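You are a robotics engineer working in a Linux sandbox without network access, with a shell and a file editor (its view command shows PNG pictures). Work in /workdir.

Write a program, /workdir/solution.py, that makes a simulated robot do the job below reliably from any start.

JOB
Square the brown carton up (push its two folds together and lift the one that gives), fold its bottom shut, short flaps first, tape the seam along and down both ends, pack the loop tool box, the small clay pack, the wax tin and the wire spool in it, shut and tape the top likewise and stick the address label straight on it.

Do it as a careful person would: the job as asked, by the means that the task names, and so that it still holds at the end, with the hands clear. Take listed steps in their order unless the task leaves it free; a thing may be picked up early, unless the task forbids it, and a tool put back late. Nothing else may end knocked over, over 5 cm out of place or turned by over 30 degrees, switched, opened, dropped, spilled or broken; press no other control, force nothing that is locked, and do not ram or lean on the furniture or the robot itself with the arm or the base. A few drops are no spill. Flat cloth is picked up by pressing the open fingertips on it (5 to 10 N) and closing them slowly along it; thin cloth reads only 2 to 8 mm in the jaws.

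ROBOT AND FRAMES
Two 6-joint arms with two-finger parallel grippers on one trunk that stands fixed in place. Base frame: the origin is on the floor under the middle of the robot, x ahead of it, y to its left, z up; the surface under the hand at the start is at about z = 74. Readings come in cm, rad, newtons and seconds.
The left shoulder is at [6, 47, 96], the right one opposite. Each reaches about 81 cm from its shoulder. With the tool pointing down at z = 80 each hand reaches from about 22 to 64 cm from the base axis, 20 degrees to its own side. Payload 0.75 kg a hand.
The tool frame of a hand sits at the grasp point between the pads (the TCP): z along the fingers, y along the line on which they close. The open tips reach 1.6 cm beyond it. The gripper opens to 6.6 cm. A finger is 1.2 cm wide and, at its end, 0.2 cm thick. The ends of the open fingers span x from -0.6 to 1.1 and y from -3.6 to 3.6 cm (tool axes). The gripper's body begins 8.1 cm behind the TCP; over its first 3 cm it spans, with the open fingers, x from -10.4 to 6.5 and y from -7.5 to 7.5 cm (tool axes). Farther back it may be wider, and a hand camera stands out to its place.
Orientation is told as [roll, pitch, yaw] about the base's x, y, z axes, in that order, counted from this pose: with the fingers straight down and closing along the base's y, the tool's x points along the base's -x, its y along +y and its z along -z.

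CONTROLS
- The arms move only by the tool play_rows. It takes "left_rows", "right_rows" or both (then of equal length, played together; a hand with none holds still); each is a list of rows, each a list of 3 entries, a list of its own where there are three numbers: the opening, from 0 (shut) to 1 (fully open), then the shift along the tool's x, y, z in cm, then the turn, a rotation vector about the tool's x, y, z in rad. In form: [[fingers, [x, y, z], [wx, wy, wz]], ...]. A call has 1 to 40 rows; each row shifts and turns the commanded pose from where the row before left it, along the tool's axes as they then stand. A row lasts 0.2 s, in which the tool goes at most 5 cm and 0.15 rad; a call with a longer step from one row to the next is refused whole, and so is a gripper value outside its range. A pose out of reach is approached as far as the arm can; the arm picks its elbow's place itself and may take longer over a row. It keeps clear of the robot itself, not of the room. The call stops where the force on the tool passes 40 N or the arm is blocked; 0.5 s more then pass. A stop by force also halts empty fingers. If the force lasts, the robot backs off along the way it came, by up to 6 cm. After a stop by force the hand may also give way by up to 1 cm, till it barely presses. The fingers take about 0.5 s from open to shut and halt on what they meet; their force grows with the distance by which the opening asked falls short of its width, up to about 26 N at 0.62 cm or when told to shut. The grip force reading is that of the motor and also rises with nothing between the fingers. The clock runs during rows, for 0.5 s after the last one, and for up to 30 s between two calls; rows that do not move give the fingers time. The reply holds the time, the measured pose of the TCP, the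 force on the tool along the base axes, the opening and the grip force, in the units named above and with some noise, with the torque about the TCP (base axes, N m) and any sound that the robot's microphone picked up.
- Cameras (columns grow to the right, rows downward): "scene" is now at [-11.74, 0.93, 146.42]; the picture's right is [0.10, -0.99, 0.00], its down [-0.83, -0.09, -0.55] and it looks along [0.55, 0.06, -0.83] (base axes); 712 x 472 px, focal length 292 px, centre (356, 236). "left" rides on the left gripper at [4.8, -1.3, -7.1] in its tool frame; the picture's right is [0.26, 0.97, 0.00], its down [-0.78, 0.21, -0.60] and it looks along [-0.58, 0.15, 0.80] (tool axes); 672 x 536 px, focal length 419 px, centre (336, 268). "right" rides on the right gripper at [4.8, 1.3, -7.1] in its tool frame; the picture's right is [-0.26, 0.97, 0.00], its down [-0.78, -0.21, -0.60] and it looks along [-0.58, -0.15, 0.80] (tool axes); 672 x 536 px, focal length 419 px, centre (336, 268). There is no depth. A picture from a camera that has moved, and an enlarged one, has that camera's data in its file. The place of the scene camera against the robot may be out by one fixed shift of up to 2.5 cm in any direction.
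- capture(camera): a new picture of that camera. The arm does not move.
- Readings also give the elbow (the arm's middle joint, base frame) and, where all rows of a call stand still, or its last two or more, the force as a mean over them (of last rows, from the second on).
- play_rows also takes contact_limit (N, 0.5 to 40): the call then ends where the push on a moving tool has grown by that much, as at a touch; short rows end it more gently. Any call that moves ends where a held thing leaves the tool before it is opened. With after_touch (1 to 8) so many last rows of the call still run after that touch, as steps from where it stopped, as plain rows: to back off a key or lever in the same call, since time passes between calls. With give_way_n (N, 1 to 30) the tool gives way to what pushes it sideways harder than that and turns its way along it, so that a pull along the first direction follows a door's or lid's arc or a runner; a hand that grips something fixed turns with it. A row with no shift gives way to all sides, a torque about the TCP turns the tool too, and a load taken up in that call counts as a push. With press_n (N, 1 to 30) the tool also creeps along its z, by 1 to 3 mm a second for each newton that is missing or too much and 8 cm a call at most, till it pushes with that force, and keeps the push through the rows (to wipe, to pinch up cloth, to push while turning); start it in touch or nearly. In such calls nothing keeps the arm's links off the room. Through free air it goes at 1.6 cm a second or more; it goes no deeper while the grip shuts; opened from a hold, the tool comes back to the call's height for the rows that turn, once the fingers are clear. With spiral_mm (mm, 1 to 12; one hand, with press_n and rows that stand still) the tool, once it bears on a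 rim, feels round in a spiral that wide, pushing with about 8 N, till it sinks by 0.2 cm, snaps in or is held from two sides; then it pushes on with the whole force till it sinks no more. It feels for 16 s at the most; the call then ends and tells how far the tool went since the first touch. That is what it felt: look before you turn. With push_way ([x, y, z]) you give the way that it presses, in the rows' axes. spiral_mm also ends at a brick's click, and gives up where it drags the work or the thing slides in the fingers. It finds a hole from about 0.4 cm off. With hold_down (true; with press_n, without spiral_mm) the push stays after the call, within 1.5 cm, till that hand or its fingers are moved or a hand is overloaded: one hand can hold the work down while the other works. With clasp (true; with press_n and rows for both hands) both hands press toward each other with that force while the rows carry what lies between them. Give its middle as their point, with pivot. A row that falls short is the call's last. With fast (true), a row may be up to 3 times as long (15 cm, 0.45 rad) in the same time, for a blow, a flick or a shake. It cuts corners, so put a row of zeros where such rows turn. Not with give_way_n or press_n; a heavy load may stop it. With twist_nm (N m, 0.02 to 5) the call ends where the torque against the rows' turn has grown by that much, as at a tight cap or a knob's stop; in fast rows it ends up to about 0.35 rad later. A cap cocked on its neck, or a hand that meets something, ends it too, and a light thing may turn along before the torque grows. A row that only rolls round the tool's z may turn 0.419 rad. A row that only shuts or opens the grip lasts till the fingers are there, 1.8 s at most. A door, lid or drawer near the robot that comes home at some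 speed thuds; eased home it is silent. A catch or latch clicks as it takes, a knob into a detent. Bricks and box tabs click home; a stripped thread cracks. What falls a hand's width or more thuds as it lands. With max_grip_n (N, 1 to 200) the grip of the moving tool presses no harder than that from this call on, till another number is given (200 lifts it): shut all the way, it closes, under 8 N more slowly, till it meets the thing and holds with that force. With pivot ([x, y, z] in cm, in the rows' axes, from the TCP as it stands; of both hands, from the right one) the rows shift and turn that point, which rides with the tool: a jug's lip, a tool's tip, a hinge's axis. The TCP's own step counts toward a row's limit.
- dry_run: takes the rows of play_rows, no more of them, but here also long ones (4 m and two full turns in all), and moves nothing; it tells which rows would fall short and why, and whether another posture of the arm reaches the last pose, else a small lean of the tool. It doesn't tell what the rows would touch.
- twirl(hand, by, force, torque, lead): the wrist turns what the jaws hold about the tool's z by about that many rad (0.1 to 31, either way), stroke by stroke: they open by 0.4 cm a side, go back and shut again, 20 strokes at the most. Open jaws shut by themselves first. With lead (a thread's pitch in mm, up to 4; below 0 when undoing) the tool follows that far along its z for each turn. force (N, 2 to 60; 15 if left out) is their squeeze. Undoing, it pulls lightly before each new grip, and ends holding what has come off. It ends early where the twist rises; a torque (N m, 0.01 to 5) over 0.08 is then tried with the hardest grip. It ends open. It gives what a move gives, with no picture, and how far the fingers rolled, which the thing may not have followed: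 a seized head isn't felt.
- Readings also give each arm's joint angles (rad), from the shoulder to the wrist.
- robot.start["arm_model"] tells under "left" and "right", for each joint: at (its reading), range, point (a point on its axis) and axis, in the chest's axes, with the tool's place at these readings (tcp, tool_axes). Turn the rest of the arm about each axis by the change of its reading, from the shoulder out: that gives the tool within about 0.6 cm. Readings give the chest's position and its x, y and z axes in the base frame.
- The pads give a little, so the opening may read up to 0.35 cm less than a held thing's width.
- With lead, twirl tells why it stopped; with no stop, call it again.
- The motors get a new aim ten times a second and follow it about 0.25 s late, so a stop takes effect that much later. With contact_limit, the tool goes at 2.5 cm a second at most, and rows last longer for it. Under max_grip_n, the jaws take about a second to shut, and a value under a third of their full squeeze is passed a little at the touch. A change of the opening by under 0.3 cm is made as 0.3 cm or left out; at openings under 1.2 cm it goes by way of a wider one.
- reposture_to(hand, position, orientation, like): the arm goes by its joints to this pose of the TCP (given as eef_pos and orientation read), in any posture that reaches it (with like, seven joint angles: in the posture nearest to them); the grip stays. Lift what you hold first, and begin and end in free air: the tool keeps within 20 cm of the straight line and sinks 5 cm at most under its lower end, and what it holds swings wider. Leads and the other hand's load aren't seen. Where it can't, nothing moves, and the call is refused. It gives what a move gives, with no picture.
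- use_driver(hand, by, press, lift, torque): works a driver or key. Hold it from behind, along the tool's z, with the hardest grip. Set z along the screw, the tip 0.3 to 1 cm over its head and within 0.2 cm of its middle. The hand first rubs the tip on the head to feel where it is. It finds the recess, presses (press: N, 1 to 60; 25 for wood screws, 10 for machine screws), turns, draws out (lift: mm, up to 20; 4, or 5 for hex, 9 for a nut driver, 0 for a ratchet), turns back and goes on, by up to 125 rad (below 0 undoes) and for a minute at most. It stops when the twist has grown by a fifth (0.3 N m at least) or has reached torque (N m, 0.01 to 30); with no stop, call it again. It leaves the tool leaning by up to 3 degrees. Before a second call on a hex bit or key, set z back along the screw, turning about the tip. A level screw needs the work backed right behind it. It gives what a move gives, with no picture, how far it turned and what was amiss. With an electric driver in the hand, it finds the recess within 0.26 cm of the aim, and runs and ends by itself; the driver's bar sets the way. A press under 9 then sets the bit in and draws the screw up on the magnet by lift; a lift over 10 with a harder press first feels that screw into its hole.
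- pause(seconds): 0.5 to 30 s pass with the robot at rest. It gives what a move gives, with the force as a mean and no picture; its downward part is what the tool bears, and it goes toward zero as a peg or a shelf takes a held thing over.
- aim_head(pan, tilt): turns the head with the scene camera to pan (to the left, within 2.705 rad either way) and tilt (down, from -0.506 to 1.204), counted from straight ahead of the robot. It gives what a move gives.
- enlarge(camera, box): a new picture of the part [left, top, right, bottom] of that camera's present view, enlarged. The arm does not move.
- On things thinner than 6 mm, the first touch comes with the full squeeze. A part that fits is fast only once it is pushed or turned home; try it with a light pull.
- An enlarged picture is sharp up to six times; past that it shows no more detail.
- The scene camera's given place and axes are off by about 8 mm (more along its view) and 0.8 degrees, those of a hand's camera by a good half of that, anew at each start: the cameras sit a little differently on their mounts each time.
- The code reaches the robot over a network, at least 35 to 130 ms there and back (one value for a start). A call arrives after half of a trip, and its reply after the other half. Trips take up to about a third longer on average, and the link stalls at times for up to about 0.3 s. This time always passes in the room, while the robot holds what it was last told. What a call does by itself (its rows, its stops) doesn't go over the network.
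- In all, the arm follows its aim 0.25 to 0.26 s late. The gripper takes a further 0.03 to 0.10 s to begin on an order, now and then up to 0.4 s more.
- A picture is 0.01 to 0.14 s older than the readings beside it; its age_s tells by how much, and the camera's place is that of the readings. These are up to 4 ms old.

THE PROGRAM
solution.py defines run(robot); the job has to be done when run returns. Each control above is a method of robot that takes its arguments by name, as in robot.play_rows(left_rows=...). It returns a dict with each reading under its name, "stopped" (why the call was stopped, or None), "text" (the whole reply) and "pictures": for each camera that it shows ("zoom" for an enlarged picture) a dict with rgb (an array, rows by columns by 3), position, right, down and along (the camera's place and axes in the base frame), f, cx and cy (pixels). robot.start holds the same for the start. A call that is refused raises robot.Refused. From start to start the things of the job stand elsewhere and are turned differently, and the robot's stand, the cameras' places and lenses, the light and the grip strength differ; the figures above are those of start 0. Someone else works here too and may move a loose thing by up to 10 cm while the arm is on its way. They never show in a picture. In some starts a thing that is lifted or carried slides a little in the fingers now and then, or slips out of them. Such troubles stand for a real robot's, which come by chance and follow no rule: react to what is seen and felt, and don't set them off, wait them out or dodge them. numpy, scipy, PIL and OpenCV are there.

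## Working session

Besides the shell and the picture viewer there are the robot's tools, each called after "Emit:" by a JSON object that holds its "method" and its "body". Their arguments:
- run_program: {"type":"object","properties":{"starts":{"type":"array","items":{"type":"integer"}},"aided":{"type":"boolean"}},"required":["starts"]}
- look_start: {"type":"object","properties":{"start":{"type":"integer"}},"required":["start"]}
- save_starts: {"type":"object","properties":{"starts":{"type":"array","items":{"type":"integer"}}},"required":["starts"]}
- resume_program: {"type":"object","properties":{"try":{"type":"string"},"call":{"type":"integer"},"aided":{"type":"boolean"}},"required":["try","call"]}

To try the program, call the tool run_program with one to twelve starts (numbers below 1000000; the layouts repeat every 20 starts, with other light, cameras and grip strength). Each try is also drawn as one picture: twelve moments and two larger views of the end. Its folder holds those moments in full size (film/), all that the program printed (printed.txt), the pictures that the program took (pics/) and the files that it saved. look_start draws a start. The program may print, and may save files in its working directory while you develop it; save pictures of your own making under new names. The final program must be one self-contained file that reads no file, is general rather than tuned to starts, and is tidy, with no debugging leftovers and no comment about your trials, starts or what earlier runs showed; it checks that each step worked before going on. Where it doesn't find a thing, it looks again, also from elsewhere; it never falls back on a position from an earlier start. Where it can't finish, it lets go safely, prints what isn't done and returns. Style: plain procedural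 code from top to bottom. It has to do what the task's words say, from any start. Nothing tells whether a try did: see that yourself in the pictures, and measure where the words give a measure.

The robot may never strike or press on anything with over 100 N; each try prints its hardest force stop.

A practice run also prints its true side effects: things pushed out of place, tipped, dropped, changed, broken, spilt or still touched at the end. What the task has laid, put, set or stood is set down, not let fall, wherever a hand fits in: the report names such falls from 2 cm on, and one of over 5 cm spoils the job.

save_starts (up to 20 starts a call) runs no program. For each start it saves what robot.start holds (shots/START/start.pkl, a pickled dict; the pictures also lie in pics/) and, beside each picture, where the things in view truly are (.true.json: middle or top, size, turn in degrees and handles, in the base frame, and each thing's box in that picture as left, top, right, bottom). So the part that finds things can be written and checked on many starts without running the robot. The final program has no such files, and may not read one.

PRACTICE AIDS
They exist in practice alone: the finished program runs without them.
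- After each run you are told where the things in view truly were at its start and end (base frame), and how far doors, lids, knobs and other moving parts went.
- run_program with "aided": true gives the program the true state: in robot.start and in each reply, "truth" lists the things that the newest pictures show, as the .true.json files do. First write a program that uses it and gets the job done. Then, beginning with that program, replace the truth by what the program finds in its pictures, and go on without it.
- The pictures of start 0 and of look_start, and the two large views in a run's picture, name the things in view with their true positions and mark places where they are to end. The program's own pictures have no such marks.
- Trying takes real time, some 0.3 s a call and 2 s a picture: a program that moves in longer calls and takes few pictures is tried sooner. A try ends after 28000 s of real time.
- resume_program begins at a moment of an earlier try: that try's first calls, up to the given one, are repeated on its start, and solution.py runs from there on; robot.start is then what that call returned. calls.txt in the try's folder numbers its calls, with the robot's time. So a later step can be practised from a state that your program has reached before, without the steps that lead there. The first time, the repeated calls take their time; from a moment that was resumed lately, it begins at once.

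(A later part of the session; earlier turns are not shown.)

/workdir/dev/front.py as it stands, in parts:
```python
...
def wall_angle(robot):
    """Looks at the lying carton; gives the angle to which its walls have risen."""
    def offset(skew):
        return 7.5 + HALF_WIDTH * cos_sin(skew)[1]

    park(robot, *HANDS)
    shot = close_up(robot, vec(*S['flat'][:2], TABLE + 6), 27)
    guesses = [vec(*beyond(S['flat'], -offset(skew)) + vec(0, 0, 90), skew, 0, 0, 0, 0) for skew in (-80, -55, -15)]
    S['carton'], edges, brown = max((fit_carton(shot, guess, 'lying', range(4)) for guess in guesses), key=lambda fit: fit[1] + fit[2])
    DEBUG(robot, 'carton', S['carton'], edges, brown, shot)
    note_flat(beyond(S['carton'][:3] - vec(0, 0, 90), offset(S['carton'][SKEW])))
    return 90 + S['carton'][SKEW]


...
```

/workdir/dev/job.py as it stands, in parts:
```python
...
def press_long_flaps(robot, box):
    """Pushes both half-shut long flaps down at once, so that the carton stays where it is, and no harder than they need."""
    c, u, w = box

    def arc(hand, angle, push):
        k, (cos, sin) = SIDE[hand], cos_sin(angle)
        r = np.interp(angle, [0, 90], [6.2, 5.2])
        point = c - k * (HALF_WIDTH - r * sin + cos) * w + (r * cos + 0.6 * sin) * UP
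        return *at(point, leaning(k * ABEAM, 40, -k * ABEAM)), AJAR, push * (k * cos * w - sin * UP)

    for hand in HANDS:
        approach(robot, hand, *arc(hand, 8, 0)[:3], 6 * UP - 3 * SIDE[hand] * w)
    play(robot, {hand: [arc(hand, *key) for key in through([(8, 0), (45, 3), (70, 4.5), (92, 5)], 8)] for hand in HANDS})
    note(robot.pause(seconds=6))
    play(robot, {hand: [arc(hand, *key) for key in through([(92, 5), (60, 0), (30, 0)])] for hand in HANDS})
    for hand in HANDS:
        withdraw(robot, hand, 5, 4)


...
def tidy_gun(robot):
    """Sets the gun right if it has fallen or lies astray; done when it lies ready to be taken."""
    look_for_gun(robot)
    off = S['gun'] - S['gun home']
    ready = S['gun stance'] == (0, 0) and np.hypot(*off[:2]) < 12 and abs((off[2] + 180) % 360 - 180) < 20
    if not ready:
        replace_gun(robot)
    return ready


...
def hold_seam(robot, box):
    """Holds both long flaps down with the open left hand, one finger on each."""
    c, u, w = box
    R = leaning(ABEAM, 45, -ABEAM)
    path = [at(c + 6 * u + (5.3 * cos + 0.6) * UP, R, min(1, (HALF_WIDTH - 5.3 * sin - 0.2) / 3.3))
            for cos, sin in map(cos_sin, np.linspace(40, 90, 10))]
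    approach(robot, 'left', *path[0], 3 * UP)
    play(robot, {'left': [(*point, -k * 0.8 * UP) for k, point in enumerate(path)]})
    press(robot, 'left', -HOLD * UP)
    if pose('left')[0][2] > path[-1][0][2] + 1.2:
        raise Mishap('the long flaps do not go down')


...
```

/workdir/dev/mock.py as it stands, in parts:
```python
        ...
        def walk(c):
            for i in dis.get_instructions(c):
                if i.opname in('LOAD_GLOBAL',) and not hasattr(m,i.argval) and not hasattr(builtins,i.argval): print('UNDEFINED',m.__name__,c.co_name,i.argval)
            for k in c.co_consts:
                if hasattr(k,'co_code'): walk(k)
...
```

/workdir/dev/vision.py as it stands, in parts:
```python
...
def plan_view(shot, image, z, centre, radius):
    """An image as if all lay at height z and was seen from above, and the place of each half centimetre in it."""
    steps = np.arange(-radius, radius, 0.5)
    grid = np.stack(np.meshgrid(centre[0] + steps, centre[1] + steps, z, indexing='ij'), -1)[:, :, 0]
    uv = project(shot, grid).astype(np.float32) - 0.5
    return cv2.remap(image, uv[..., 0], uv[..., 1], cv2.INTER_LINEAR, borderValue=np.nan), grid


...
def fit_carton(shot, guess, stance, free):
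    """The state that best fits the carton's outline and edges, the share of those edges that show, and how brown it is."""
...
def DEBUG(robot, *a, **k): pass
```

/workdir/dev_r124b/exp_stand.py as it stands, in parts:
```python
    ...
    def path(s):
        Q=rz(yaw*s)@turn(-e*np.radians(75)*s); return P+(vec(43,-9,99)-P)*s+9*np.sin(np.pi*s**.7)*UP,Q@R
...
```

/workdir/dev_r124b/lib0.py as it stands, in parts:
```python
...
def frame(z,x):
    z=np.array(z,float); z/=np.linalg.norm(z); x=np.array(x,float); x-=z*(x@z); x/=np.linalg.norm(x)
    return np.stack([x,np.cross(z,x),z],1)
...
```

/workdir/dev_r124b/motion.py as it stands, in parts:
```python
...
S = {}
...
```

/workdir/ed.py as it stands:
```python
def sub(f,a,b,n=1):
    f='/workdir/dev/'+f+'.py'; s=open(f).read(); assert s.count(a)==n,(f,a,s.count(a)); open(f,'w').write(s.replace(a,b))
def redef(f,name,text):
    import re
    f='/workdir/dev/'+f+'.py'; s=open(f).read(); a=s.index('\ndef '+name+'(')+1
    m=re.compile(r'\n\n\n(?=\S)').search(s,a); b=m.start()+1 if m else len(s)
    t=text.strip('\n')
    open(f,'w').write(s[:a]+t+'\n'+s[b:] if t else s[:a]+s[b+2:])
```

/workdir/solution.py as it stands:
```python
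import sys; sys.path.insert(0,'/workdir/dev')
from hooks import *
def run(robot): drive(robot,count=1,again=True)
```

```bash
cd /workdir; rm -rf dev_r130; cp -r dev dev_r130; sed -n 1,430p dev/vision.py
```

```text
from motion import *

LENGTH, WIDTH, WALL, SHORT_WALL, FLAP, BOARD = 22.0, 15.0, 9.6, 8.8, 7.62, 0.35
LENS = {'left': vec(4.8, -1.3, -7.1), 'right': vec(4.8, 1.3, -7.1)}
FACING = {'left': axes([-0.58, 0.15, 0.8], x=[0.26, 0.97, 0]), 'right': axes([-0.58, -0.15, 0.8], x=[-0.26, 0.97, 0])}


# ---------------------------------------------------------------- pictures

def camera_pose(camera, shot, offset=None, mount=None):
    """Where a camera truly was for a picture, given the errors of the joints and of its mount."""
    place, R = shot['position'], axes(shot['along'], x=shot['right'])
    mount = S[camera]['mount'] if mount is None else mount
    if camera == 'scene':
        return place + mount[:3], turn(mount[3:]) @ R
    offset = S[camera]['offset'] if offset is None else offset
    (p0, R0), (p1, R1) = shot['tool'], fk(camera, shot['joints'] + offset)
    return p1 + R1 @ (R0.T @ (place - p0) + mount[:3]), R1 @ turn(mount[3:]) @ R0.T @ R


def take(robot, camera, box=None):
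    if camera in HANDS:
        note(robot.pause(seconds=0.5))
    if box is None:
        shot = dict(note(robot.capture(camera=camera))['pictures'][camera])
    else:
        shot = dict(note(robot.enlarge(camera=camera, box=box))['pictures']['zoom'])
    if camera in HANDS:
        shot.update(tool=read_pose(camera), joints=read_joints(camera))
    shot['pose'] = camera_pose(camera, shot)
    return shot


def project(shot, points, at=None):
    place, R = shot['pose'] if at is None else at
    d = (np.asarray(points, float) - place) @ R
    return shot['f'] * d[..., :2] / np.maximum(d[..., 2:], 0.5) + vec(shot['cx'], shot['cy'])


def close_up(robot, centre, radius):
    """An enlarged picture of the scene camera round a point."""
    whole = S['overview']
    u, v = project(whole, centre)
    r = radius * whole['f'] / ((centre - whole['pose'][0]) @ whole['pose'][1][:, 2])
    rows, columns = whole['rgb'].shape[:2]
    box = np.clip([u - 1.5 * r, v - r, u + 1.5 * r, v + r], 0, [columns, rows, columns, rows])
    return take(robot, 'scene', [int(b) for b in box])


def plan_view(shot, image, z, centre, radius):
    """An image as if all lay at height z and was seen from above, and the place of each half centimetre in it."""
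    steps = np.arange(-radius, radius, 0.5)
    grid = np.stack(np.meshgrid(centre[0] + steps, centre[1] + steps, z, indexing='ij'), -1)[:, :, 0]
    uv = project(shot, grid).astype(np.float32) - 0.5
    return cv2.remap(image, uv[..., 0], uv[..., 1], cv2.INTER_LINEAR, borderValue=np.nan), grid


def find_edges(shot, channel, points, along, inward, reach, at=None, least=0.06):
    """Seeks the step in a channel across each point of a model's edges: image points, normals, found."""
    uv = project(shot, points, at)
    tangent = project(shot, points + 0.1 * along, at) - uv
    normal = tangent[:, ::-1] * vec(-1, 1) / np.linalg.norm(tangent, axis=1, keepdims=True)
    normal *= -np.sign(((project(shot, points + 0.1 * inward, at) - uv) * normal).sum(1, keepdims=True))
    steps = np.arange(-reach - 2, reach + 2.01, 0.25)
    probes = uv[:, None] + steps[None, :, None] * normal[:, None] - 0.5
    values = map_coordinates(channel, [probes[..., 1], probes[..., 0]], order=1, cval=np.nan)
    steps = steps[4:-4]
    fall = np.nan_to_num(values[:, :-8] - values[:, 8:]) * (1 - 0.3 * np.abs(steps) / reach)
    peak = fall.max(1, keepdims=True)
    near = np.clip(fall.argmax(1)[:, None] + np.arange(-4, 5), 0, len(steps) - 1)
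    share = np.maximum(np.take_along_axis(fall, near, 1) - 0.5 * peak, 0) + 1e-9
    return uv + normal * ((steps[near] * share).sum(1) / share.sum(1))[:, None], normal, peak[:, 0] > least


def edge_points(edges, spacing=1.2):
    """Points, directions and inward directions along edges given as (from, to, inward)."""
    rows = []
    for a, b, inward in np.array(edges, float):
        count = max(2, int(np.linalg.norm(b - a) / spacing))
        rows += [(a + (b - a) * t, unit(b - a), inward) for t in np.arange(1, count + 1) / (count + 1)]
    return np.array(rows).transpose(1, 0, 2)


def climb(score, x, steps, halvings):
    """Pattern search for the greatest score; a step of zero keeps that value fixed."""
    x, best = np.array(x, float), score(x)
    for size in 0.5 ** np.arange(halvings + 1):
        for _ in range(12):
            start = x
            for step in np.diag(steps)[np.nonzero(steps)[0]] * size:
                best, x = max([(best, x)] + [(score(y), y) for y in (x + step, x - step)], key=first)
            if x is start:
                break
            best, x = max([(best, x), (score(2 * x - start), 2 * x - start)], key=first)
    return x, best


def paint(shot, image, solids, value):
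    """Fills the outlines of convex solids, each given by its corners."""
    for corners in solids:
        uv = np.clip(project(shot, corners) - 0.5, -3000, 3000)
        cv2.fillConvexPoly(image, cv2.convexHull((16 * uv).astype(np.int32)), value, shift=4)
    return image


def covered(shot, image, solids, covers=()):
    """The sum and the mean of an image over the outlines of some solids, less those of some others."""
    mask = paint(shot, paint(shot, np.zeros(image.shape, np.uint8), solids, 1), covers, 0)
    mean = cv2.mean(image, mask)[0]
    return mean * cv2.countNonZero(mask), mean


def balanced(shot):
    """The picture in units of the grey table's colour."""
    grid = np.stack(np.meshgrid(np.arange(30, 62), np.arange(-40, 42), TABLE), -1).reshape(-1, 3)
    rgb = cv2.GaussianBlur(shot['rgb'].astype(np.float32), (0, 0), 0.8)
    uv = project(shot, grid).astype(int)
    some = rgb[tuple(uv[((uv >= 0) & (uv < rgb.shape[1::-1])).all(1)].T[::-1])]
    grey = some[np.ptp(some, axis=1) < 0.28 * some.mean(1)]
    if len(grey) < 20:
        return rgb / 90
    level = grey.mean(1)
    return rgb / np.median(grey[np.abs(level / np.percentile(level, 72, method='nearest') - 1.05) < 0.2], axis=0)


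def ramp(image, low, high):
    return np.clip(2 * (image - low) / (high - low) - 1, -1, 1).astype(np.float32)


def colours(shot):
    """For each colour, an image that runs from -1 where it is surely absent to 1 where it surely is."""
    if 'colours' not in shot:
        rgb = balanced(shot)
        level = rgb.mean(2)
        r, g, b = np.moveaxis(rgb / (level[..., None] + 0.15), 2, 0)
        bright, warm = ramp(level, 1.35, 1.75), ramp(r - b, 0.12, 0.28)
        red, green = ramp(r - 1.7 * g, 0, 0.5), ramp(g - np.maximum(r, b), 0.1, 0.3)
        blue = np.minimum(ramp(b - np.maximum(r, g), 0.15, 0.45), ramp(rgb[..., 2], 0.4, 0.8))
        shot['colours'] = dict(
            red=np.maximum(red, np.minimum(bright, 0)), green=np.maximum(green, np.minimum(bright, 0)),
            blue=np.maximum(blue, np.minimum(bright, 0)), orange=np.maximum(ramp(r - b, 0.85, 1.2), -np.clip((level - 0.3) / 0.25, 0.1, 1)),
            cream=np.minimum(np.maximum(bright, np.minimum(warm, 0.5)), -np.maximum(green, ramp(r - 2.2 * g, 0, 0.5))),
            white=np.minimum(ramp(level, 0.4, 2), ramp(r - b, 0.6, 0.3)),
            pale=np.minimum(np.minimum(ramp(r - b, 0.6, 0.4), -green), ramp(shot['rgb'].mean(2), 40, 80)),
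            yellow=np.minimum(ramp(g - b, 0.5, 0.8), ramp(r - g, 0.6, 0.4)),
            brown=np.maximum(ramp(r - b, 0.2, 0.5), -np.clip((level - 0.35) / 0.25, 0.1, 1)),
            shades=np.dstack([np.log(level + 0.1), 0.7 * (r - b)]))
    return shot['colours']


# ---------------------------------------------------------------- the flat carton and the calibration

def flat_model(place):
    """The edges of the flaps that lie on top of the flat carton at (x, y, yaw) of its middle."""
    edges, half, slot = [], (LENGTH + WIDTH) / 2, 0.27
    for s in (1, -1):
        for a, b, root, za, zb in ((WIDTH - half + slot, half - slot, WALL / 2, 1.22, 1.22),
                                   (slot - half, WIDTH - half - slot, SHORT_WALL / 2, 0.71, 1.21)):
            near, far = s * root, s * (root + FLAP)
            edges += [((a, near, za), (a, far, za), (1, 0, 0)), ((b, near, zb), (b, far, zb), (-1, 0, 0)),
                      ((a, far, za), (b, far, zb), (0, -s, 0))]
    points, along, inward = edge_points(edges) @ rz(place[2]).T
    return points + vec(place[0], place[1], TABLE), along, inward


def spot_flat(shot, guess=(42, -15, -90), radius=45, turns=90):
    """The rough (x, y, yaw) of the flat carton in a picture, or None."""
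    rgb = cv2.GaussianBlur(shot['rgb'].astype(np.float32), (0, 0), 1.5)
    brown, grid = plan_view(shot, np.where(rgb.sum(2) > 60, (rgb[..., 0] - rgb[..., 2]) / (rgb.sum(2) + 40), np.nan), TABLE + 1, guess, radius)
    if np.isfinite(brown).sum() < 3000:
        return None
    score = np.nan_to_num(ramp(brown - np.nanpercentile(brown, 15), 0.05, 0.11))
    u, v = np.meshgrid(*[np.arange(-26, 26.1, 0.5)] * 2, indexing='ij')
    best = (0, None)
    for yaw in guess[2] + np.arange(-turns, turns, 2):
        c, s = cos_sin(yaw)
        out = np.maximum(np.abs(c * u + s * v) - (LENGTH + WIDTH) / 2, np.abs(c * v - s * u) - WALL / 2 - FLAP)
        shape = ((out < 0) * 1.0 - (out >= 0) * (out < 3)).astype(np.float32)
        match = cv2.filter2D(score, -1, shape, borderType=cv2.BORDER_CONSTANT)
        k = np.unravel_index(match.argmax(), match.shape)
        if match[k] > best[0]:
            best = (match[k], vec(*grid[k][:2], yaw))
    return best[1] if best[0] > 2000 else None


def redness(shot):
    return (shot['rgb'][..., 0].astype(np.float32) - shot['rgb'][..., 2]) / 300


def find_flat(robot, guess):
    for radius in (23, 34):
        shot = close_up(robot, vec(*guess[:2], TABLE), radius)
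        place = spot_flat(shot, guess, radius + 17, 2 * radius)
        if place is None:
            continue
        for reach in (14, 8):
            uv, normal, found = find_edges(shot, redness(shot), *flat_model(place), reach)
            place = least_squares(lambda x: ((project(shot, flat_model(x)[0]) - uv) * normal).sum(1) * found, place,
                                  loss='cauchy', f_scale=reach / 2).x
        if found.sum() > 50:
            return place
    raise Mishap('the flat carton was not found')


def flat_sighting(shot, rough):
    """Matches the flat carton's edges in a picture from a camera whose place is only roughly known."""
    rough = spot_flat(shot, rough, 32, 14)
    if rough is None:
        return None
    model, (place, R), x = flat_model(rough), shot['pose'], np.zeros(6)
    for reach in (16, 10, 6, 4, 3, 3):
        uv, normal, found = find_edges(shot, redness(shot), *model, reach, (place + x[:3], turn(x[3:] / 30) @ R))

        def misfit(x):
            return ((project(shot, model[0], (place + x[:3], turn(x[3:] / 30) @ R)) - uv) * normal).sum(1)
        x = least_squares(lambda x: np.r_[misfit(x)[found], x * (1 if reach > 8 else 0.1)], x, loss='cauchy', f_scale=max(0.3, reach / 8)).x
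    found &= np.abs(misfit(x)) < 1
    return (uv, normal, found) if found.sum() > 60 else None


def viewpoints(hand, centre, count):
    """Reachable poses from which a hand's camera sees a point, with the wrist in many postures."""
    dice, pool = np.random.default_rng(0), []
    for _ in range(1500):
        sight = unit([dice.uniform(-0.6, 0.8), dice.uniform(-0.3, 1.2) * SIGN[hand], -1])
        R = axes(sight, x=[0.3, 1, 0.1]) @ rz(dice.uniform(0, 360)) @ rx(-9) @ FACING[hand].T
        p = centre - sight * dice.uniform(32, 42) - R @ LENS[hand]
        q = ik(hand, p, R)
        free = p[2] > TABLE + 20 and 22 < p[0] < 52 and np.linalg.norm((p - SHOULDER[hand])[:2]) > 27
        if free and slack(q) > 0.15 and q[4] < 1.7 and abs(q[3]) < 1.6 and abs(q[5]) < 2.5:
            pool.append((q, p, R))
    chosen = pool[:1]
    while len(chosen) < count:
        chosen.append(max(pool, key=lambda a: min(np.linalg.norm((a[0] - b[0]) * vec(2, 2, 1, 1, 2, 1)) for b in chosen)))
    return [(p, R) for _, p, R in sorted(chosen, key=lambda a: a[0][5])]


def gather_views(robot, rough):
    centre = vec(rough[0], rough[1], TABLE + 1)
    views = [('scene', close_up(robot, centre, 21))]
    for hand in HANDS:
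        for p, R in viewpoints(hand, centre, 9):
            try:
                swing(robot, hand, p, R)
            except (Mishap, robot.Refused):
                rest(hand)
                continue
            views.append((hand, take(robot, hand)))
        park(robot, hand)
    return views


def fit_errors(views, rough):
    """The errors of the joints and cameras, and the flat carton's place, that best explain the views."""
    def unpack(y):
        errors = {'scene': dict(mount=np.r_[1.5 * y[24:27], np.radians(0.6) * y[27:30]])}
        for hand, z in zip(HANDS, (y[:12], y[12:24])):
            errors[hand] = dict(offset=np.radians([0.7, 0.4, 0.4, 3, 3, 3]) * z[:6],
                                mount=np.r_[FACING[hand] @ (vec(0.3, 0.3, 0.8) * z[6:9]), np.radians(0.3) * z[9:]])
        return errors, rough + vec(3, 3, 5) * y[30:]

    def distances(y):
        errors, place = unpack(y)
        points = flat_model(place)[0]
        return [((project(shot, points, camera_pose(camera, shot, **errors[camera])) - seen[0]) * seen[1]).sum(1)[seen[2]]
                if seen else np.zeros(0) for (camera, shot), seen in zip(views, sightings)]

    def misfit(y, scale):
        d = np.concatenate(distances(y))
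        return np.r_[y, np.sign(d) * scale * np.sqrt(np.log1p((d / scale) ** 2)) / 5]

    sightings, y = [flat_sighting(shot, rough) for _, shot in views], np.zeros(33)
    for scale in (40, 8, 3):
        y = least_squares(misfit, y, args=(scale,), ftol=1e-4).x
    for reach in (8, 4):
        errors, place = unpack(y)
        sightings = [find_edges(shot, redness(shot), *flat_model(place), reach, camera_pose(camera, shot, **errors[camera]))
                     for camera, shot in views]
        y = least_squares(misfit, y, args=(reach / 3,), ftol=1e-4).x
    matched = [camera for (camera, _), d in zip(views, distances(y)) if (np.abs(d) < 2.5).sum() > 50]
    return (*unpack(y), 'scene' in matched and min(matched.count(hand) for hand in HANDS) >= 5)


def calibrate(robot):
    """Finds the errors of both arms and all three cameras from views of the flat carton; gives its place."""
    S['scene'] = dict(mount=np.zeros(6))
    park(robot, *HANDS)
    note(robot.aim_head(pan=(-0.05, -0.17, 0.15)[S['attempt'] % 3], tilt=0.85))
    S['overview'] = take(robot, 'scene')
    rough = spot_flat(S['overview'])
    if rough is None:
        raise Mishap('the flat carton was not found')
    rough = find_flat(robot, rough)
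    views = gather_views(robot, rough)
    if np.abs(find_flat(robot, rough) - rough).max() > 1.2:
        raise Mishap('the flat carton has been moved')
    errors, place, good = fit_errors(views, rough)
    if not good:
        raise Mishap('the views of the flat carton do not agree')
    for camera in errors:
        S[camera].update(errors[camera])
    S['overview']['pose'] = camera_pose('scene', S['overview'])
    park(robot, *HANDS)
    return place


# ---------------------------------------------------------------- the things on the table
# A size is (length, width, rounding, height); a thing is its place (x, y, yaw) followed by its size.
# An item has a size, a colour and the height at which that colour begins.

ITEMS = {'loop tool box': ((13, 3.8, 0, 2.4), 'green', 0), 'clay pack': ((9, 4.5, 0, 3.2), 'cream', 0),
         'wire spool': ((4.8, 4.8, 2.4, 3.4), 'blue', 3.1), 'wax tin': ((5.1, 5.1, 2.55, 2.6), 'red', 0)}
TUB, FEEDER, LABEL = (11.8, 11.8, 5.9, 11.1), (12, 12, 0, 7.5), (11.4, 7.6, 0, 7.5)
CORNERS = np.array([(a, b) for a in (-1, 1) for b in (-1, 1)])
CIRCLE = np.array(cos_sin(np.arange(0, 360, 15))).T


def placed(points, place):
    return points @ rz(place[2]).T + vec(*place[:2], TABLE)


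def beyond(place, ahead, aside=0):
    return vec(*place[:3]) + rz(place[2]) @ vec(ahead, aside, 0)


def beside(points, thing):
    """How far points lie outside a thing's footprint."""
    x, y, yaw, length, wide, rounding = thing[:6]
    local = np.abs((points[..., :2] - vec(x, y)) @ rz(yaw)[:2, :2]) - vec(length, wide) / 2 + rounding
    return np.linalg.norm(np.maximum(local, 0), axis=-1) + np.minimum(local.max(-1), 0) - rounding


def clearance(points, names):
    return min(np.maximum(beside(points, S['things'][name]), points[:, 2] - TABLE - S['things'][name][6]).min() for name in names)


def others(*names):
    return [name for name in S['things'] if name not in names]


def prism(outline, low, high):
    return np.vstack([np.c_[outline, np.full(len(outline), z)] for z in (low, high)])


def solid(thing, foot=0):
    """The corners of a block, or of a can if it has a rounding."""
    length, wide, rounding, high = thing[3:]
    return placed(prism(CIRCLE * rounding if rounding else CORNERS * vec(length, wide) / 2, foot, high), thing)


def spot(shot, image, size, z, centre, radius, hollow=99):
    """How well a footprint at height z fills a colour that ends round it, and the place where it does so best."""
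    reach = int(np.hypot(*size[:2])) + 7
    view, grid = plan_view(shot, image, z, centre, radius + reach / 2)
    patch, found = np.stack(np.meshgrid(*[np.arange(-reach, reach + 1) / 2] * 2, indexing='ij'), -1), []
    for yaw in range(-80, 100, 180 if size[2] else 10):
        out = beside(patch, (0, 0, yaw, *size))
        inside, ring = (out < 0) & (out > -hollow), (out > 0.7) & (out < 3)
        match = cv2.filter2D(np.nan_to_num(view, nan=-0.3), -1, (inside / inside.sum() - ring / ring.sum()) / 2)
        match = match[reach:-reach, reach:-reach]
        k = np.unravel_index(match.argmax(), match.shape)
        found.append((match[k], vec(*grid[reach:, reach:][k][:2], yaw)))
    return max(found, key=first)


def fit_solids(shot, image, solids, guess, turns=True):
    return climb(lambda x: covered(shot, image, solids(x))[0], guess, vec(1, 1, 6 * turns), 4)[0]


def in_sight(shot, colour, names):
    """A colour, made neutral where the carton or some other things may hide it."""
    hidden = [solid(np.add(thing, (0, 0, 0, 1, 1, 0.5 * (thing[5] > 0), 0.3)), 7 * (name == 'label'))
              for name, thing in S['things'].items() if name in names]
    hidden += [solid(S['things']['carton'])] if S['stance'] == 'lying' else list(carton_corners(S['carton'], S['stance']))
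    return paint(shot, colours(shot)[colour].copy(), hidden, -0.1)


def item_colour(shot, name):
    return in_sight(shot, ITEMS[name][1], ('left tub', 'label', 'roll', 'handle'))


def find_item(shot, name, centre, radius):
    def parts(place):
        return [solid((*place, *size), foot)]

    (size, _, foot), image = ITEMS[name], item_colour(shot, name)
    match, place = spot(shot, image, size, TABLE + 0.7 * size[3] + 0.3 * foot, centre, radius)
    place = fit_solids(shot, image, parts, place, not size[2])
    found = match > 0.42 and covered(shot, image, parts(place))[1] > 0.2
    if found:
        S['things'][name] = (*place, *size)
    DEBUG(None, 'item', name, match, shot, covered(shot, image, parts(place))[1])
    return found


def spot_label(shot, centre, radius, height, least=0.5):
    """The place of a label that lies level at a height over the table, or None."""
    white = colours(shot)['white']
    match, place = spot(shot, white, LABEL, TABLE + height, centre, radius)
    DEBUG(None, 'note', 'label match', 100 * match, place)
    return fit_solids(shot, white, lambda x: [solid((*x, *LABEL[:3], height), height)], place) if match > least else None


def find_label(shot, centre, radius):
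    place = spot_label(shot, centre, radius, LABEL[3])
    if place is not None:
        S['things'].update(label=(*place, *LABEL), feeder=(*beyond(place, 2), *FEEDER))
    DEBUG(None, 'item', 'label', 1, shot)
    return place is not None


def find_tub(shot, name, centre, radius):
    match, place = spot(shot, colours(shot)['yellow'], TUB, TABLE + TUB[3], centre, radius, hollow=1)
    DEBUG(None, 'note', name, 100 * match, place)
    if match > 0.25:
        S['things'][name] = (*place, *TUB)


def table_edge(shot):
    """The x of the table's front edge: its brown rim, or the robot's own deck where that hides it."""
    view, grid = plan_view(shot, colours(shot)['brown'], TABLE, (28, 15), 30)
    brown = np.nanpercentile(view[44:76], 35, axis=1)
    return grid[44 + brown.argmax(), 0, 0] + 1 if brown.max() > 0 else 22


# ---------------------------------------------------------------- seeing the tape gun
# Its axes: x up its handle from the grip, y toward its roll, z toward its side plate. Its place is that of its roll.
# It lies on its plate; after a fall it may lie plate up, or stand on edge in one of three ways.

ROLL, ROLL_SIZE = vec(-8.6, 2.6, -0.6), (10.5, 10.5, 5.25, 5.3)
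```

```bash
cd /workdir; sed -n '/^# -* the opened carton/,$p' dev/vision.py; cat > build.py <<'E'
import re,sys,ast
out=['''"""Squares a carton up, shuts and tapes its bottom, packs four items, shuts and tapes its top and labels it.

The arms and cameras are first calibrated on the flat carton. Every step is then checked in a picture or by the
readings and is tried again if it has not worked. Lengths are in cm, angles in degrees and forces in N, in the base frame.
"""''']
for m in ('motion','vision','job','front','back'):
    s=open(f'/workdir/dev/{m}.py').read()
    s=re.sub(r'^from (motion|vision|job|front) import \*\n','',s,flags=re.M)
    s=re.sub(r'^def DEBUG.*\n?','',s,flags=re.M)
    s=re.sub(r'^ *DEBUG\(.*\n','',s,flags=re.M)
    out.append(s.strip('\n'))
text=out[0]+'\n'+'\n\n\n'.join(out[1:])+'\n'
text=re.sub(r'\n{4,}','\n\n\n',text)
assert 'DEBUG' not in text
tree=ast.parse(text)
names=[n.name for n in tree.body if isinstance(n,(ast.FunctionDef,ast.ClassDef))]+[x.id for n in tree.body if isinstance(n,ast.Assign) for t in n.targets for x in ast.walk(t) if isinstance(x,ast.Name)]
used={x.id for x in ast.walk(tree) if isinstance(x,ast.Name) and isinstance(x.ctx,ast.Load)}
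print('unused',[n for n in names if n not in used],'twice',{n for n in names if names.count(n)>1},'lines',text.count('\n'),'longest',max(map(len,text.split('\n'))))
for f in ast.walk(tree):
    if isinstance(f,ast.FunctionDef):
        load={x.id for x in ast.walk(f) if isinstance(x,ast.Name) and isinstance(x.ctx,ast.Load)}
        un={x.id for x in ast.walk(f) if isinstance(x,ast.Name) and isinstance(x.ctx,ast.Store)}|{a.arg for a in f.args.args}
        if un-load-{'_'}: print('  unused in',f.name,un-load-{'_'})
open(sys.argv[1] if len(sys.argv)>1 else '/workdir/solution.py','w').write(text)
E
python3 build.py /tmp/built.py
```

```text
# ---------------------------------------------------------------- the opened carton
# Its state is its place, its skew and the angles of the four upper flaps, counted inward from upright.

HALF_LENGTH, HALF_WIDTH = 11.15, 7.65
X, Y, YAW, SKEW, NEAR, FAR, LEFT_END, RIGHT_END = range(8)
RIM = np.array([(1, t, 1, 0) for t in np.linspace(-0.9, 0.9, 7)] + [(t, 1, 0, 1) for t in np.linspace(-0.94, 0.94, 18)])
RIM = np.vstack([RIM, -RIM])


def carton_panels(state, stance):
    """Middle and half sides of each wall and flap. The carton is 'lying', 'on flaps' or 'on bottom'."""
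    c, s = cos_sin(state[SKEW])
    along, across, panels = vec(0, 1, 0), vec(c, s, 0), []
    sides = ((-HALF_WIDTH * across, along, NEAR), (HALF_WIDTH * across, -along, FAR),
             (HALF_LENGTH * along, across, LEFT_END), (-HALF_LENGTH * along, -across, RIGHT_END))
    for middle, way, flap in sides:
        half, high = (HALF_LENGTH, WALL / 2) if flap in (NEAR, FAR) else (HALF_WIDTH, SHORT_WALL / 2)
        panels.append((middle, half * way, high * UP))
        for k, angle in ((1, state[flap]), (-1, 90 * (stance == 'on bottom'))):
            c, s = cos_sin(angle)
            reach = FLAP / 2 * (k * c * UP + s * vec(way[1], -way[0], 0))
            panels.append((middle + k * high * UP + reach, (half - 0.35) * way, reach))
    height = {'lying': HALF_WIDTH * across[0] + 0.2, 'on flaps': WALL / 2 + FLAP, 'on bottom': WALL / 2 + 0.2}[stance]
    panels = np.array(panels) @ (rz(state[YAW]) @ ry(-90 * (stance == 'lying'))).T
    panels[:, 0] += vec(state[X], state[Y], TABLE + height)
    return panels


def carton_corners(state, stance):
    panels = carton_panels(state, stance)
    return panels[:, :1] + CORNERS @ panels[:, 1:]


def carton_edges(shot, panels):
    """Image points and outward normals of the panels' outlines, where no other panel hides them."""
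    eye, middle, sides = shot['pose'][0], panels[:, 0], panels[:, 1:]
    units = sides / np.linalg.norm(sides, axis=2, keepdims=True)
    normal = np.cross(units[:, 0], units[:, 1])
    points, out, along = middle[:, None] + RIM[:, :2] @ sides, RIM[:, 2:] @ units, RIM[:, :1:-1] @ units
    sideways = np.cross(along, points - eye)
    sideways *= np.sign((sideways * out).sum(2, keepdims=True))
    points = points + BOARD / 2 * normal[:, None] * np.sign((sideways * normal[:, None]).sum(2, keepdims=True))
    rays = points.reshape(-1, 3) - eye
    t = ((middle - eye) * normal).sum(1) / (rays @ normal.T + 1e-9)
    hits = eye + t[..., None] * rays[:, None] - middle
    inside = (np.abs(np.einsum('npk,pak->npa', hits, units)) < np.linalg.norm(sides, axis=2) + 0.1).all(2)
    own = np.repeat(np.eye(len(panels), dtype=bool), len(RIM), axis=0)
    seen = ~(inside & (t < 0.997) & ~own).any(1)
    uv = project(shot, eye + rays[seen])
    tangent = project(shot, eye + rays[seen] + 0.1 * along.reshape(-1, 3)[seen]) - uv
    return uv, tangent[:, ::-1] * vec(-1, 1) / np.linalg.norm(tangent, axis=1, keepdims=True)


def fit_carton(shot, guess, stance, free):
    """The state that best fits the carton's outline and edges, the share of those edges that show, and how brown it is."""
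    brown, shades = colours(shot)['brown'], colours(shot)['shades']
    near_card = cv2.dilate((brown > 0.5).astype(np.float32), np.ones((7, 7)))[..., None]
    pixel = np.linalg.norm(vec(guess[X], guess[Y], 85) - shot['pose'][0]) / shot['f']

    def slopes(blur):
        return (np.dstack(np.gradient(cv2.GaussianBlur(shades, (0, 0), blur), axis=(1, 0))) * 2.5 * blur * near_card).astype(np.float32)

    def outline(state):
        return covered(shot, brown, carton_corners(state, stance))

    def edges(state, slope):
        uv, normal = carton_edges(shot, carton_panels(state, stance))
        g = cv2.remap(slope, (uv - 0.5).astype(np.float32)[None], None, cv2.INTER_LINEAR)[0].reshape(-1, 2, 2)
        step = np.linalg.norm((g * normal[..., None]).sum(1), axis=1)
        return step / (step + 0.15)

    def score(state, slope):
        return (edges(state, slope) - 0.25).sum() + 1.5 * pixel ** 2 * outline(state)[0]

    index, rough, fine = np.arange(8), slopes(3), slopes(1.5)
    steps = vec(1, 1, 3, 3, 8, 8, 8, 8) * np.isin(index, free)
    state = climb(lambda x: outline(x)[0], guess, 3 * steps * (index < (4 if stance == 'lying' else 3)), 2)[0]
    for _ in range(2):
        for flap in index[NEAR:][steps[NEAR:] > 0]:
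            options = [np.where(index == flap, angle, state) for angle in range(-48, 103, 5)]
            state = max(options, key=lambda x: score(x, rough) - 0.1 * abs(x[flap] - guess[flap]))
        state = climb(lambda x: score(x, rough), state, steps / 2, 1)[0]
    state = climb(lambda x: score(x, fine), state, steps / 4, 2)[0]
    return state, edges(state, fine).mean(), outline(state)[1]


def shows_tape(shot, points, across):
    """Whether the card is clearly more orange at each of some points than to both sides of it."""
    def tint(offsets):
        u, v = np.moveaxis(project(shot, points[:, None] + np.outer(offsets, across)) - 0.5, 2, 0)
        red, blue = (map_coordinates(shot['rgb'][..., k].astype(float), [v, u], order=1) for k in (0, 2))
        return np.median((red - blue) / (red + blue + 10), axis=1)

    DEBUG(None, 'note', 'tint', 10 * (tint(np.linspace(-1.2, 1.2, 9)) - tint((-6, -5, -4, 4, 5, 6))))
    return (tint(np.linspace(-1.2, 1.2, 9)) - tint((-6, -5, -4, 4, 5, 6)) > 0.12).all()


def DEBUG(robot, *a, **k): pass
unused ['run'] twice {'RIM'} lines 2187 longest 145
  unused in press_long_flaps {'u'}
  unused in hold_seam {'w'}
  unused in wall_angle {'edges', 'brown'}
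```

```bash
cd /workdir; cat > /tmp/e.py <<'E'
import sys; sys.path.insert(0,'/workdir')
from ed import *
sub('front',"""    S['carton'], edges, brown = max((fit_carton(shot, guess, 'lying', range(4)) for guess in guesses), key=lambda fit: fit[1] + fit[2])
    DEBUG(robot, 'carton', S['carton'], edges, brown, shot)
""","""    S['carton'] = max((fit_carton(shot, guess, 'lying', range(4)) for guess in guesses), key=lambda fit: fit[1] + fit[2])[0]
    DEBUG(robot, 'carton', S['carton'], 0, 0, shot)
""")
sub('vision',"RIM = np.array([(1, t","HALF_RIM = np.array([(1, t")
sub('vision',"RIM = np.vstack([RIM, -RIM])","RIM = np.vstack([HALF_RIM, -HALF_RIM])")
sub('vision',"# It lies on its plate; after a fall it may lie plate up, or stand on edge in one of three ways.","# It lies on its plate; after a fall it may lie plate up or stand on edge. A stance is how far it is raised and rolled.")
sub('job','''no harder than they need."""
    c, u, w = box''','''no harder than they need."""
    c, _, w = box''')
sub('job','''one finger on each."""
    c, u, w = box''','''one finger on each."""
    c, u, _ = box''')
sub('job',"np.hypot(*off[:2]) < 12 and","np.hypot(*off[:2]) < 4 and")
E
python3 /tmp/e.py; python3 dev/mock.py "[2,11]" | tail -4; python3 build.py; python3 -c "import solution"; awk 'length>140' solution.py | wc -l; sed -n 1,22p solution.py
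```

```text
The carton is packed, taped and labelled.
2 calls 480 rows 4529 skew -15 
The carton is packed, taped and labelled.
11 calls 495 rows 4576 skew 0 
unused ['run'] twice set() lines 2187 longest 145
2
"""Squares a carton up, shuts and tapes its bottom, packs four items, shuts and tapes its top and labels it.

The arms and cameras are first calibrated on the flat carton. Every step is then checked in a picture or by the
readings and is tried again if it has not worked. Lengths are in cm, angles in degrees and forces in N, in the base frame.
"""
import re
from contextlib import suppress
from functools import partial
from itertools import product

import cv2
import numpy as np
from scipy.ndimage import map_coordinates
from scipy.optimize import least_squares
from scipy.spatial.transform import Rotation as Rot
from scipy.stats import theilslopes

HANDS = ('left', 'right')
TABLE = 74.0
UP = np.array([0.0, 0.0, 1.0])
DOWN = np.diag([-1.0, 1.0, -1.0])
SHOULDER = {'left': np.array([6.0, 47.0, 96.0]), 'right': np.array([6.0, -47.0, 96.0])}
```

```bash
cd /workdir; awk 'length>140' solution.py; cat > /tmp/e.py <<'E'
import sys; sys.path.insert(0,'/workdir')
from ed import *
sub('vision',"""            blue=np.maximum(blue, np.minimum(bright, 0)), orange=""","""            blue=np.maximum(blue, np.minimum(bright, 0)),
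            orange=""")
sub('vision',"""    brown, grid = plan_view(shot, np.where(rgb.sum(2) > 60, (rgb[..., 0] - rgb[..., 2]) / (rgb.sum(2) + 40), np.nan), TABLE + 1, guess, radius)
""","""    warmth = np.where(rgb.sum(2) > 60, (rgb[..., 0] - rgb[..., 2]) / (rgb.sum(2) + 40), np.nan)
    brown, grid = plan_view(shot, warmth, TABLE + 1, guess, radius)
""")
s=open('/workdir/build.py').read().replace("Lengths are in cm, angles in degrees and forces in N, in the base frame.","Places are in cm in the base frame, forces in N and angles in\ndegrees, except for joint angles and rotation vectors, which are in rad.")
open('/workdir/build.py','w').write(s)
E
python3 /tmp/e.py; python3 build.py; python3 -c "import solution"; head -7 solution.py; cp solution.py sol_v1.py
```

```text
    brown, grid = plan_view(shot, np.where(rgb.sum(2) > 60, (rgb[..., 0] - rgb[..., 2]) / (rgb.sum(2) + 40), np.nan), TABLE + 1, guess, radius)
        keys += [(5, 2.5, gap, 0), (5, 0.3, gap, 0), *[(along, 0.3, gap, 7) for along in (5, 2, -1.5, -5)], (-5, 0.3, gap, 0), (-5, 2.5, gap, 0)]
unused ['run'] twice set() lines 2190 longest 145
"""Squares a carton up, shuts and tapes its bottom, packs four items, shuts and tapes its top and labels it.

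The arms and cameras are first calibrated on the flat carton. Every step is then checked in a picture or by the
readings and is tried again if it has not worked. Places are in cm in the base frame, forces in N and angles in
degrees, except for joint angles and rotation vectors, which are in rad.
"""
import re
```

Emit:
{"method": "run_program", "body": {"starts": [100,101,102,103,104,105,106,107,108,109,110,111]}}

```text
start 100: the program ran to its end; ended at 1669 s after 817 calls; force stops 0; side effects: none; picture: runs/131_start100/film.png
truly, at the start (base frame, cm): loop tool box middle [46.4, 32.8, 75.2], turned 85.0 degrees; brown carton inside top [46.0, -1.6, 81.8], turned -110.0 degrees; small clay pack middle [29.3, 13.8, 75.6], turned 82.0 degrees; wax tin middle [46.7, 15.9, 75.3], turned -165.0 degrees; wire spool middle [64.1, 35.3, 75.7], turned 173.0 degrees; address label middle [60.9, 23.7, 81.5], turned -104.0 degrees; brown carton back bottom flap middle [36.8, -14.3, 75.1], turned to 0.0 degrees (shut 90.0, open 0.0); brown carton front bottom flap middle [41.8, -0.2, 74.2], turned to 0.0 degrees (shut 90.0, open 0.0); brown carton left bottom flap middle [43.4, 3.0, 74.8], turned to 0.0 degrees (shut 90.0, open 0.0); brown carton back wall middle [45.0, -17.2, 75.1], turned to 178.0 degrees (shut 90.0, open 0.0); brown carton left wall middle [51.1, 0.3, 74.8], turned to 2.0 degrees (shut 90.0, open 0.0); brown carton back top flap middle [53.1, -20.1, 75.1], turned to 0.0 degrees (shut 90.0, open 0.0); brown carton front top flap middle [58.1, -5.9, 74.2], turned to 0.0 degrees (shut 90.0, open 0.0); brown carton left top flap middle [58.9, -2.5, 74.8], turned to 0.0 degrees (shut 90.0, open 0.0); lid middle [46.0, 52.5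, 84.6], turned -90.0 degrees; label feeder middle [63.5, 23.1, 77.7], turned -104.0 degrees
truly, at the end (base frame, cm): brown carton middle [41.3, -8.3, 79.0], turned -76.0 degrees; address label middle [30.6, -11.5, 84.0], turned -167.0 degrees; lid middle [46.0, 52.5, 84.6], turned -90.0 degrees; lid middle [46.0, -62.0, 84.6], turned -90.0 degrees; shellac tub middle [46.0, 52.5, 79.4], turned -90.0 degrees; clay slip tub middle [46.0, -62.0, 79.4], turned -90.0 degrees
truly, parts that move: brown carton back bottom flap turns from 90 (shut) to 0 (open) degrees: 0 at the start, -23.9 to 90.7 on the way, 90 at the end; brown carton front bottom flap turns from 90 (shut) to 0 (open) degrees: 0 at the start, -23.9 to 90.5 on the way, 90 at the end; brown carton left bottom flap turns from 90 (shut) to 0 (open) degrees: 0 at the start, 0 to 158.8 on the way, 89.7 at the end; brown carton back wall turns from 90 (shut) to 0 (open) degrees: 178 at the start, 45 to 178 on the way, 92.6 at the end; brown carton left wall turns from 90 (shut) to 0 (open) degrees: 2 at the start, 2 to 135 on the way, 87.4 at the end; brown carton back top flap turns from 90 (shut) to 0 (open) degrees: 0 at the start, -41.3 to 90.6 on the way, 90.4 at the end; brown carton front top flap turns from 90 (shut) to 0 (open) degrees: 0 at the start, -38.7 to 90.6 on the way, 90.5 at the end; brown carton left top flap turns from 90 (shut) to 0 (open) degrees: 0 at the start, 0 to 164.9 on the way, 100.1 at the end
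While trying to tape the bottom: the tape gun is not in the right hand
The carton is packed, taped and labelled.

start 101: the program ran to its end; ended at 1622 s after 808 calls; force stops 0; side effects: none; picture: runs/131_start101/film.png
truly, at the start (base frame, cm): brown carton middle [46.1, -10.1, 74.2], turned -80.0 degrees; loop tool box middle [43.2, 26.8, 75.2], turned 101.0 degrees; brown carton inside top [42.0, -10.8, 81.8], turned -80.0 degrees; small clay pack middle [36.1, 14.3, 75.6], turned -170.0 degrees; wax tin middle [32.1, 5.7, 75.3], turned -168.0 degrees; wire spool middle [56.7, 23.4, 75.7], turned 171.0 degrees; address label middle [59.7, 6.8, 81.5], turned -80.0 degrees; brown carton left bottom flap middle [37.4, -8.1, 74.8], turned to 0.0 degrees (shut 90.0, open 0.0); brown carton front bottom flap middle [37.6, -11.6, 74.2], turned to 0.0 degrees (shut 90.0, open 0.0); brown carton left wall middle [45.5, -6.7, 74.8], turned to 2.0 degrees (shut 90.0, open 0.0); lid middle [46.0, 42.5, 84.6], turned -90.0 degrees; brown carton back bottom flap middle [40.2, -26.4, 75.1], turned to 0.0 degrees (shut 90.0, open 0.0); brown carton back wall middle [48.7, -24.9, 75.1], turned to 178.0 degrees (shut 90.0, open 0.0); brown carton left top flap middle [53.6, -5.2, 74.8], turned to 0.0 degrees (shut 90.0, open 0.0); brown carton front top flap middle [54.6, -8.6, 74.2], turned to 0.0 degrees (shut 90.0, open 0.0); shellac tub middle [46.0, 42.5, 79.4], turned -90.0 degrees
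truly, at the end (base frame, cm): brown carton middle [40.8, -8.4, 79.0], turned -77.0 degrees; address label middle [30.6, -9.4, 84.0], turned -165.0 degrees; lid middle [46.0, 42.5, 84.6], turned -90.0 degrees; lid middle [46.0, -72.0, 84.6], turned -90.0 degrees; shellac tub middle [46.0, 42.5, 79.4], turned -90.0 degrees; clay slip tub middle [46.0, -72.0, 79.4], turned -90.0 degrees; red tape gun middle [48.1, -48.4, 76.9], turned 7.0 degrees
truly, parts that move: brown carton left bottom flap turns from 90 (shut) to 0 (open) degrees: 0 at the start, 0 to 172 on the way, 89.7 at the end; brown carton front bottom flap turns from 90 (shut) to 0 (open) degrees: 0 at the start, -25.2 to 90.4 on the way, 90 at the end; brown carton left wall turns from 90 (shut) to 0 (open) degrees: 2 at the start, 2 to 135 on the way, 87.4 at the end; brown carton back bottom flap turns from 90 (shut) to 0 (open) degrees: 0 at the start, -23.9 to 90.4 on the way, 90 at the end; brown carton back wall turns from 90 (shut) to 0 (open) degrees: 178 at the start, 45 to 178 on the way, 92.6 at the end; brown carton left top flap turns from 90 (shut) to 0 (open) degrees: 0 at the start, 0 to 163.8 on the way, 99.6 at the end; brown carton front top flap turns from 90 (shut) to 0 (open) degrees: 0 at the start, -36 to 90.6 on the way, 90.5 at the end; brown carton back top flap turns from 90 (shut) to 0 (open) degrees: 0 at the start, -30.9 to 90.5 on the way, 90.4 at the end
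The carton is packed, taped and labelled.

start 102: the program ran to its end; ended at 1609 s after 792 calls; force stops 0; side effects: none; picture: runs/131_start102/film.png
truly, at the start (base frame, cm): loop tool box middle [50.3, 21.0, 75.2], turned 1.0 degrees; brown carton inside top [46.1, -11.4, 81.8], turned -114.0 degrees; small clay pack middle [46.2, 11.0, 75.6], turned 69.0 degrees; wax tin middle [44.5, 29.7, 75.3], turned -152.0 degrees; wire spool middle [63.4, 33.4, 75.7], turned -176.0 degrees; address label middle [63.4, 15.1, 81.5], turned -78.0 degrees; brown carton back bottom flap middle [36.0, -23.3, 75.1], turned to 0.0 degrees (shut 90.0, open 0.0); brown carton front bottom flap middle [42.1, -9.6, 74.2], turned to 0.0 degrees (shut 90.0, open 0.0); brown carton left bottom flap middle [43.9, -6.5, 74.8], turned to 0.0 degrees (shut 90.0, open 0.0); brown carton back wall middle [43.9, -26.8, 75.1], turned to 178.0 degrees (shut 90.0, open 0.0); brown carton left wall middle [51.4, -9.9, 74.8], turned to 2.0 degrees (shut 90.0, open 0.0); brown carton back top flap middle [51.8, -30.3, 75.1], turned to 0.0 degrees (shut 90.0, open 0.0); brown carton front top flap middle [57.9, -16.6, 74.2], turned to 0.0 degrees (shut 90.0, open 0.0); brown carton left top flap middle [58.9, -13.2, 74.8], turned to 0.0 degrees (shut 90.0, open 0.0); lid middle [51.0, 42.5, 84.6], turned -90.0 degrees
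truly, at the end (base frame, cm): brown carton middle [44.3, -8.7, 79.0], turned -76.0 degrees; address label middle [33.8, -11.2, 84.0], turned -164.0 degrees; lid middle [51.0, 42.5, 84.6], turned -90.0 degrees; lid middle [51.0, -72.0, 84.6], turned -90.0 degrees; shellac tub middle [51.0, 42.5, 79.4], turned -90.0 degrees; clay slip tub middle [51.0, -72.0, 79.4], turned -90.0 degrees
truly, parts that move: brown carton back bottom flap turns from 90 (shut) to 0 (open) degrees: 0 at the start, -25.1 to 91 on the way, 90 at the end; brown carton front bottom flap turns from 90 (shut) to 0 (open) degrees: 0 at the start, -25.8 to 90.9 on the way, 90 at the end; brown carton left bottom flap turns from 90 (shut) to 0 (open) degrees: 0 at the start, 0 to 164.1 on the way, 89.7 at the end; brown carton back wall turns from 90 (shut) to 0 (open) degrees: 178 at the start, 45 to 178 on the way, 90.8 at the end; brown carton left wall turns from 90 (shut) to 0 (open) degrees: 2 at the start, 2 to 135 on the way, 89.2 at the end; brown carton back top flap turns from 90 (shut) to 0 (open) degrees: 0 at the start, -46.3 to 90.7 on the way, 90.5 at the end; brown carton front top flap turns from 90 (shut) to 0 (open) degrees: 0 at the start, -41.1 to 90.6 on the way, 90.5 at the end; brown carton left top flap turns from 90 (shut) to 0 (open) degrees: 0 at the start, 0 to 145.1 on the way, 92.8 at the end
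The carton is packed, taped and labelled.

start 103: the program ran to its end; ended at 1594 s after 785 calls; force stops 0; side effects: none; picture: runs/131_start103/film.png
truly, at the start (base frame, cm): brown carton middle [45.1, -12.6, 74.2], turned -91.0 degrees; loop tool box middle [35.9, 27.5, 75.2], turned 18.0 degrees; brown carton inside top [40.9, -12.6, 81.8], turned -91.0 degrees; small clay pack middle [49.7, 19.0, 75.6], turned 4.0 degrees; wax tin middle [47.8, 9.2, 75.3], turned 6.0 degrees; wire spool middle [40.6, 11.6, 75.7], turned -81.0 degrees; address label middle [62.2, 13.9, 81.5], turned -90.0 degrees; brown carton left bottom flap middle [36.9, -9.0, 74.8], turned to 0.0 degrees (shut 90.0, open 0.0); brown carton front bottom flap middle [36.5, -12.5, 74.2], turned to 0.0 degrees (shut 90.0, open 0.0); brown carton left wall middle [45.2, -9.1, 74.8], turned to 2.0 degrees (shut 90.0, open 0.0); brown carton back bottom flap middle [36.3, -27.5, 75.1], turned to 0.0 degrees (shut 90.0, open 0.0); brown carton back wall middle [45.0, -27.6, 75.1], turned to 178.0 degrees (shut 90.0, open 0.0); brown carton left top flap middle [53.4, -9.2, 74.8], turned to 0.0 degrees (shut 90.0, open 0.0); brown carton front top flap middle [53.8, -12.7, 74.2], turned to 0.0 degrees (shut 90.0, open 0.0); lid middle [46.0, 42.5, 84.6], turned -90.0 degrees; brown carton back top flap middle [53.6, -27.7, 75.1], turned to 0.0 degrees (shut 90.0, open 0.0)
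truly, at the end (base frame, cm): brown carton middle [41.1, -9.0, 79.0], turned -76.0 degrees; address label middle [31.5, -12.3, 84.0], turned -165.0 degrees; lid middle [46.0, 42.5, 84.6], turned -90.0 degrees; lid middle [46.0, -72.0, 84.6], turned -90.0 degrees; shellac tub middle [46.0, 42.5, 79.4], turned -90.0 degrees; clay slip tub middle [46.0, -72.0, 79.4], turned -90.0 degrees; red tape gun middle [47.7, -48.1, 76.9], turned 6.0 degrees
truly, parts that move: brown carton left bottom flap turns from 90 (shut) to 0 (open) degrees: 0 at the start, 0 to 150.8 on the way, 89.7 at the end; brown carton front bottom flap turns from 90 (shut) to 0 (open) degrees: 0 at the start, -25.6 to 90.4 on the way, 90 at the end; brown carton left wall turns from 90 (shut) to 0 (open) degrees: 2 at the start, 2 to 135 on the way, 87.4 at the end; brown carton back bottom flap turns from 90 (shut) to 0 (open) degrees: 0 at the start, -24.1 to 90.5 on the way, 90 at the end; brown carton back wall turns from 90 (shut) to 0 (open) degrees: 178 at the start, 45 to 178 on the way, 92.6 at the end; brown carton left top flap turns from 90 (shut) to 0 (open) degrees: 0 at the start, -0.2 to 164.1 on the way, 99.7 at the end; brown carton front top flap turns from 90 (shut) to 0 (open) degrees: 0 at the start, -39.2 to 90.4 on the way, 90.3 at the end; brown carton back top flap turns from 90 (shut) to 0 (open) degrees: 0 at the start, -48.7 to 90.4 on the way, 90.3 at the end
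While trying to make room: the wire spool has been moved
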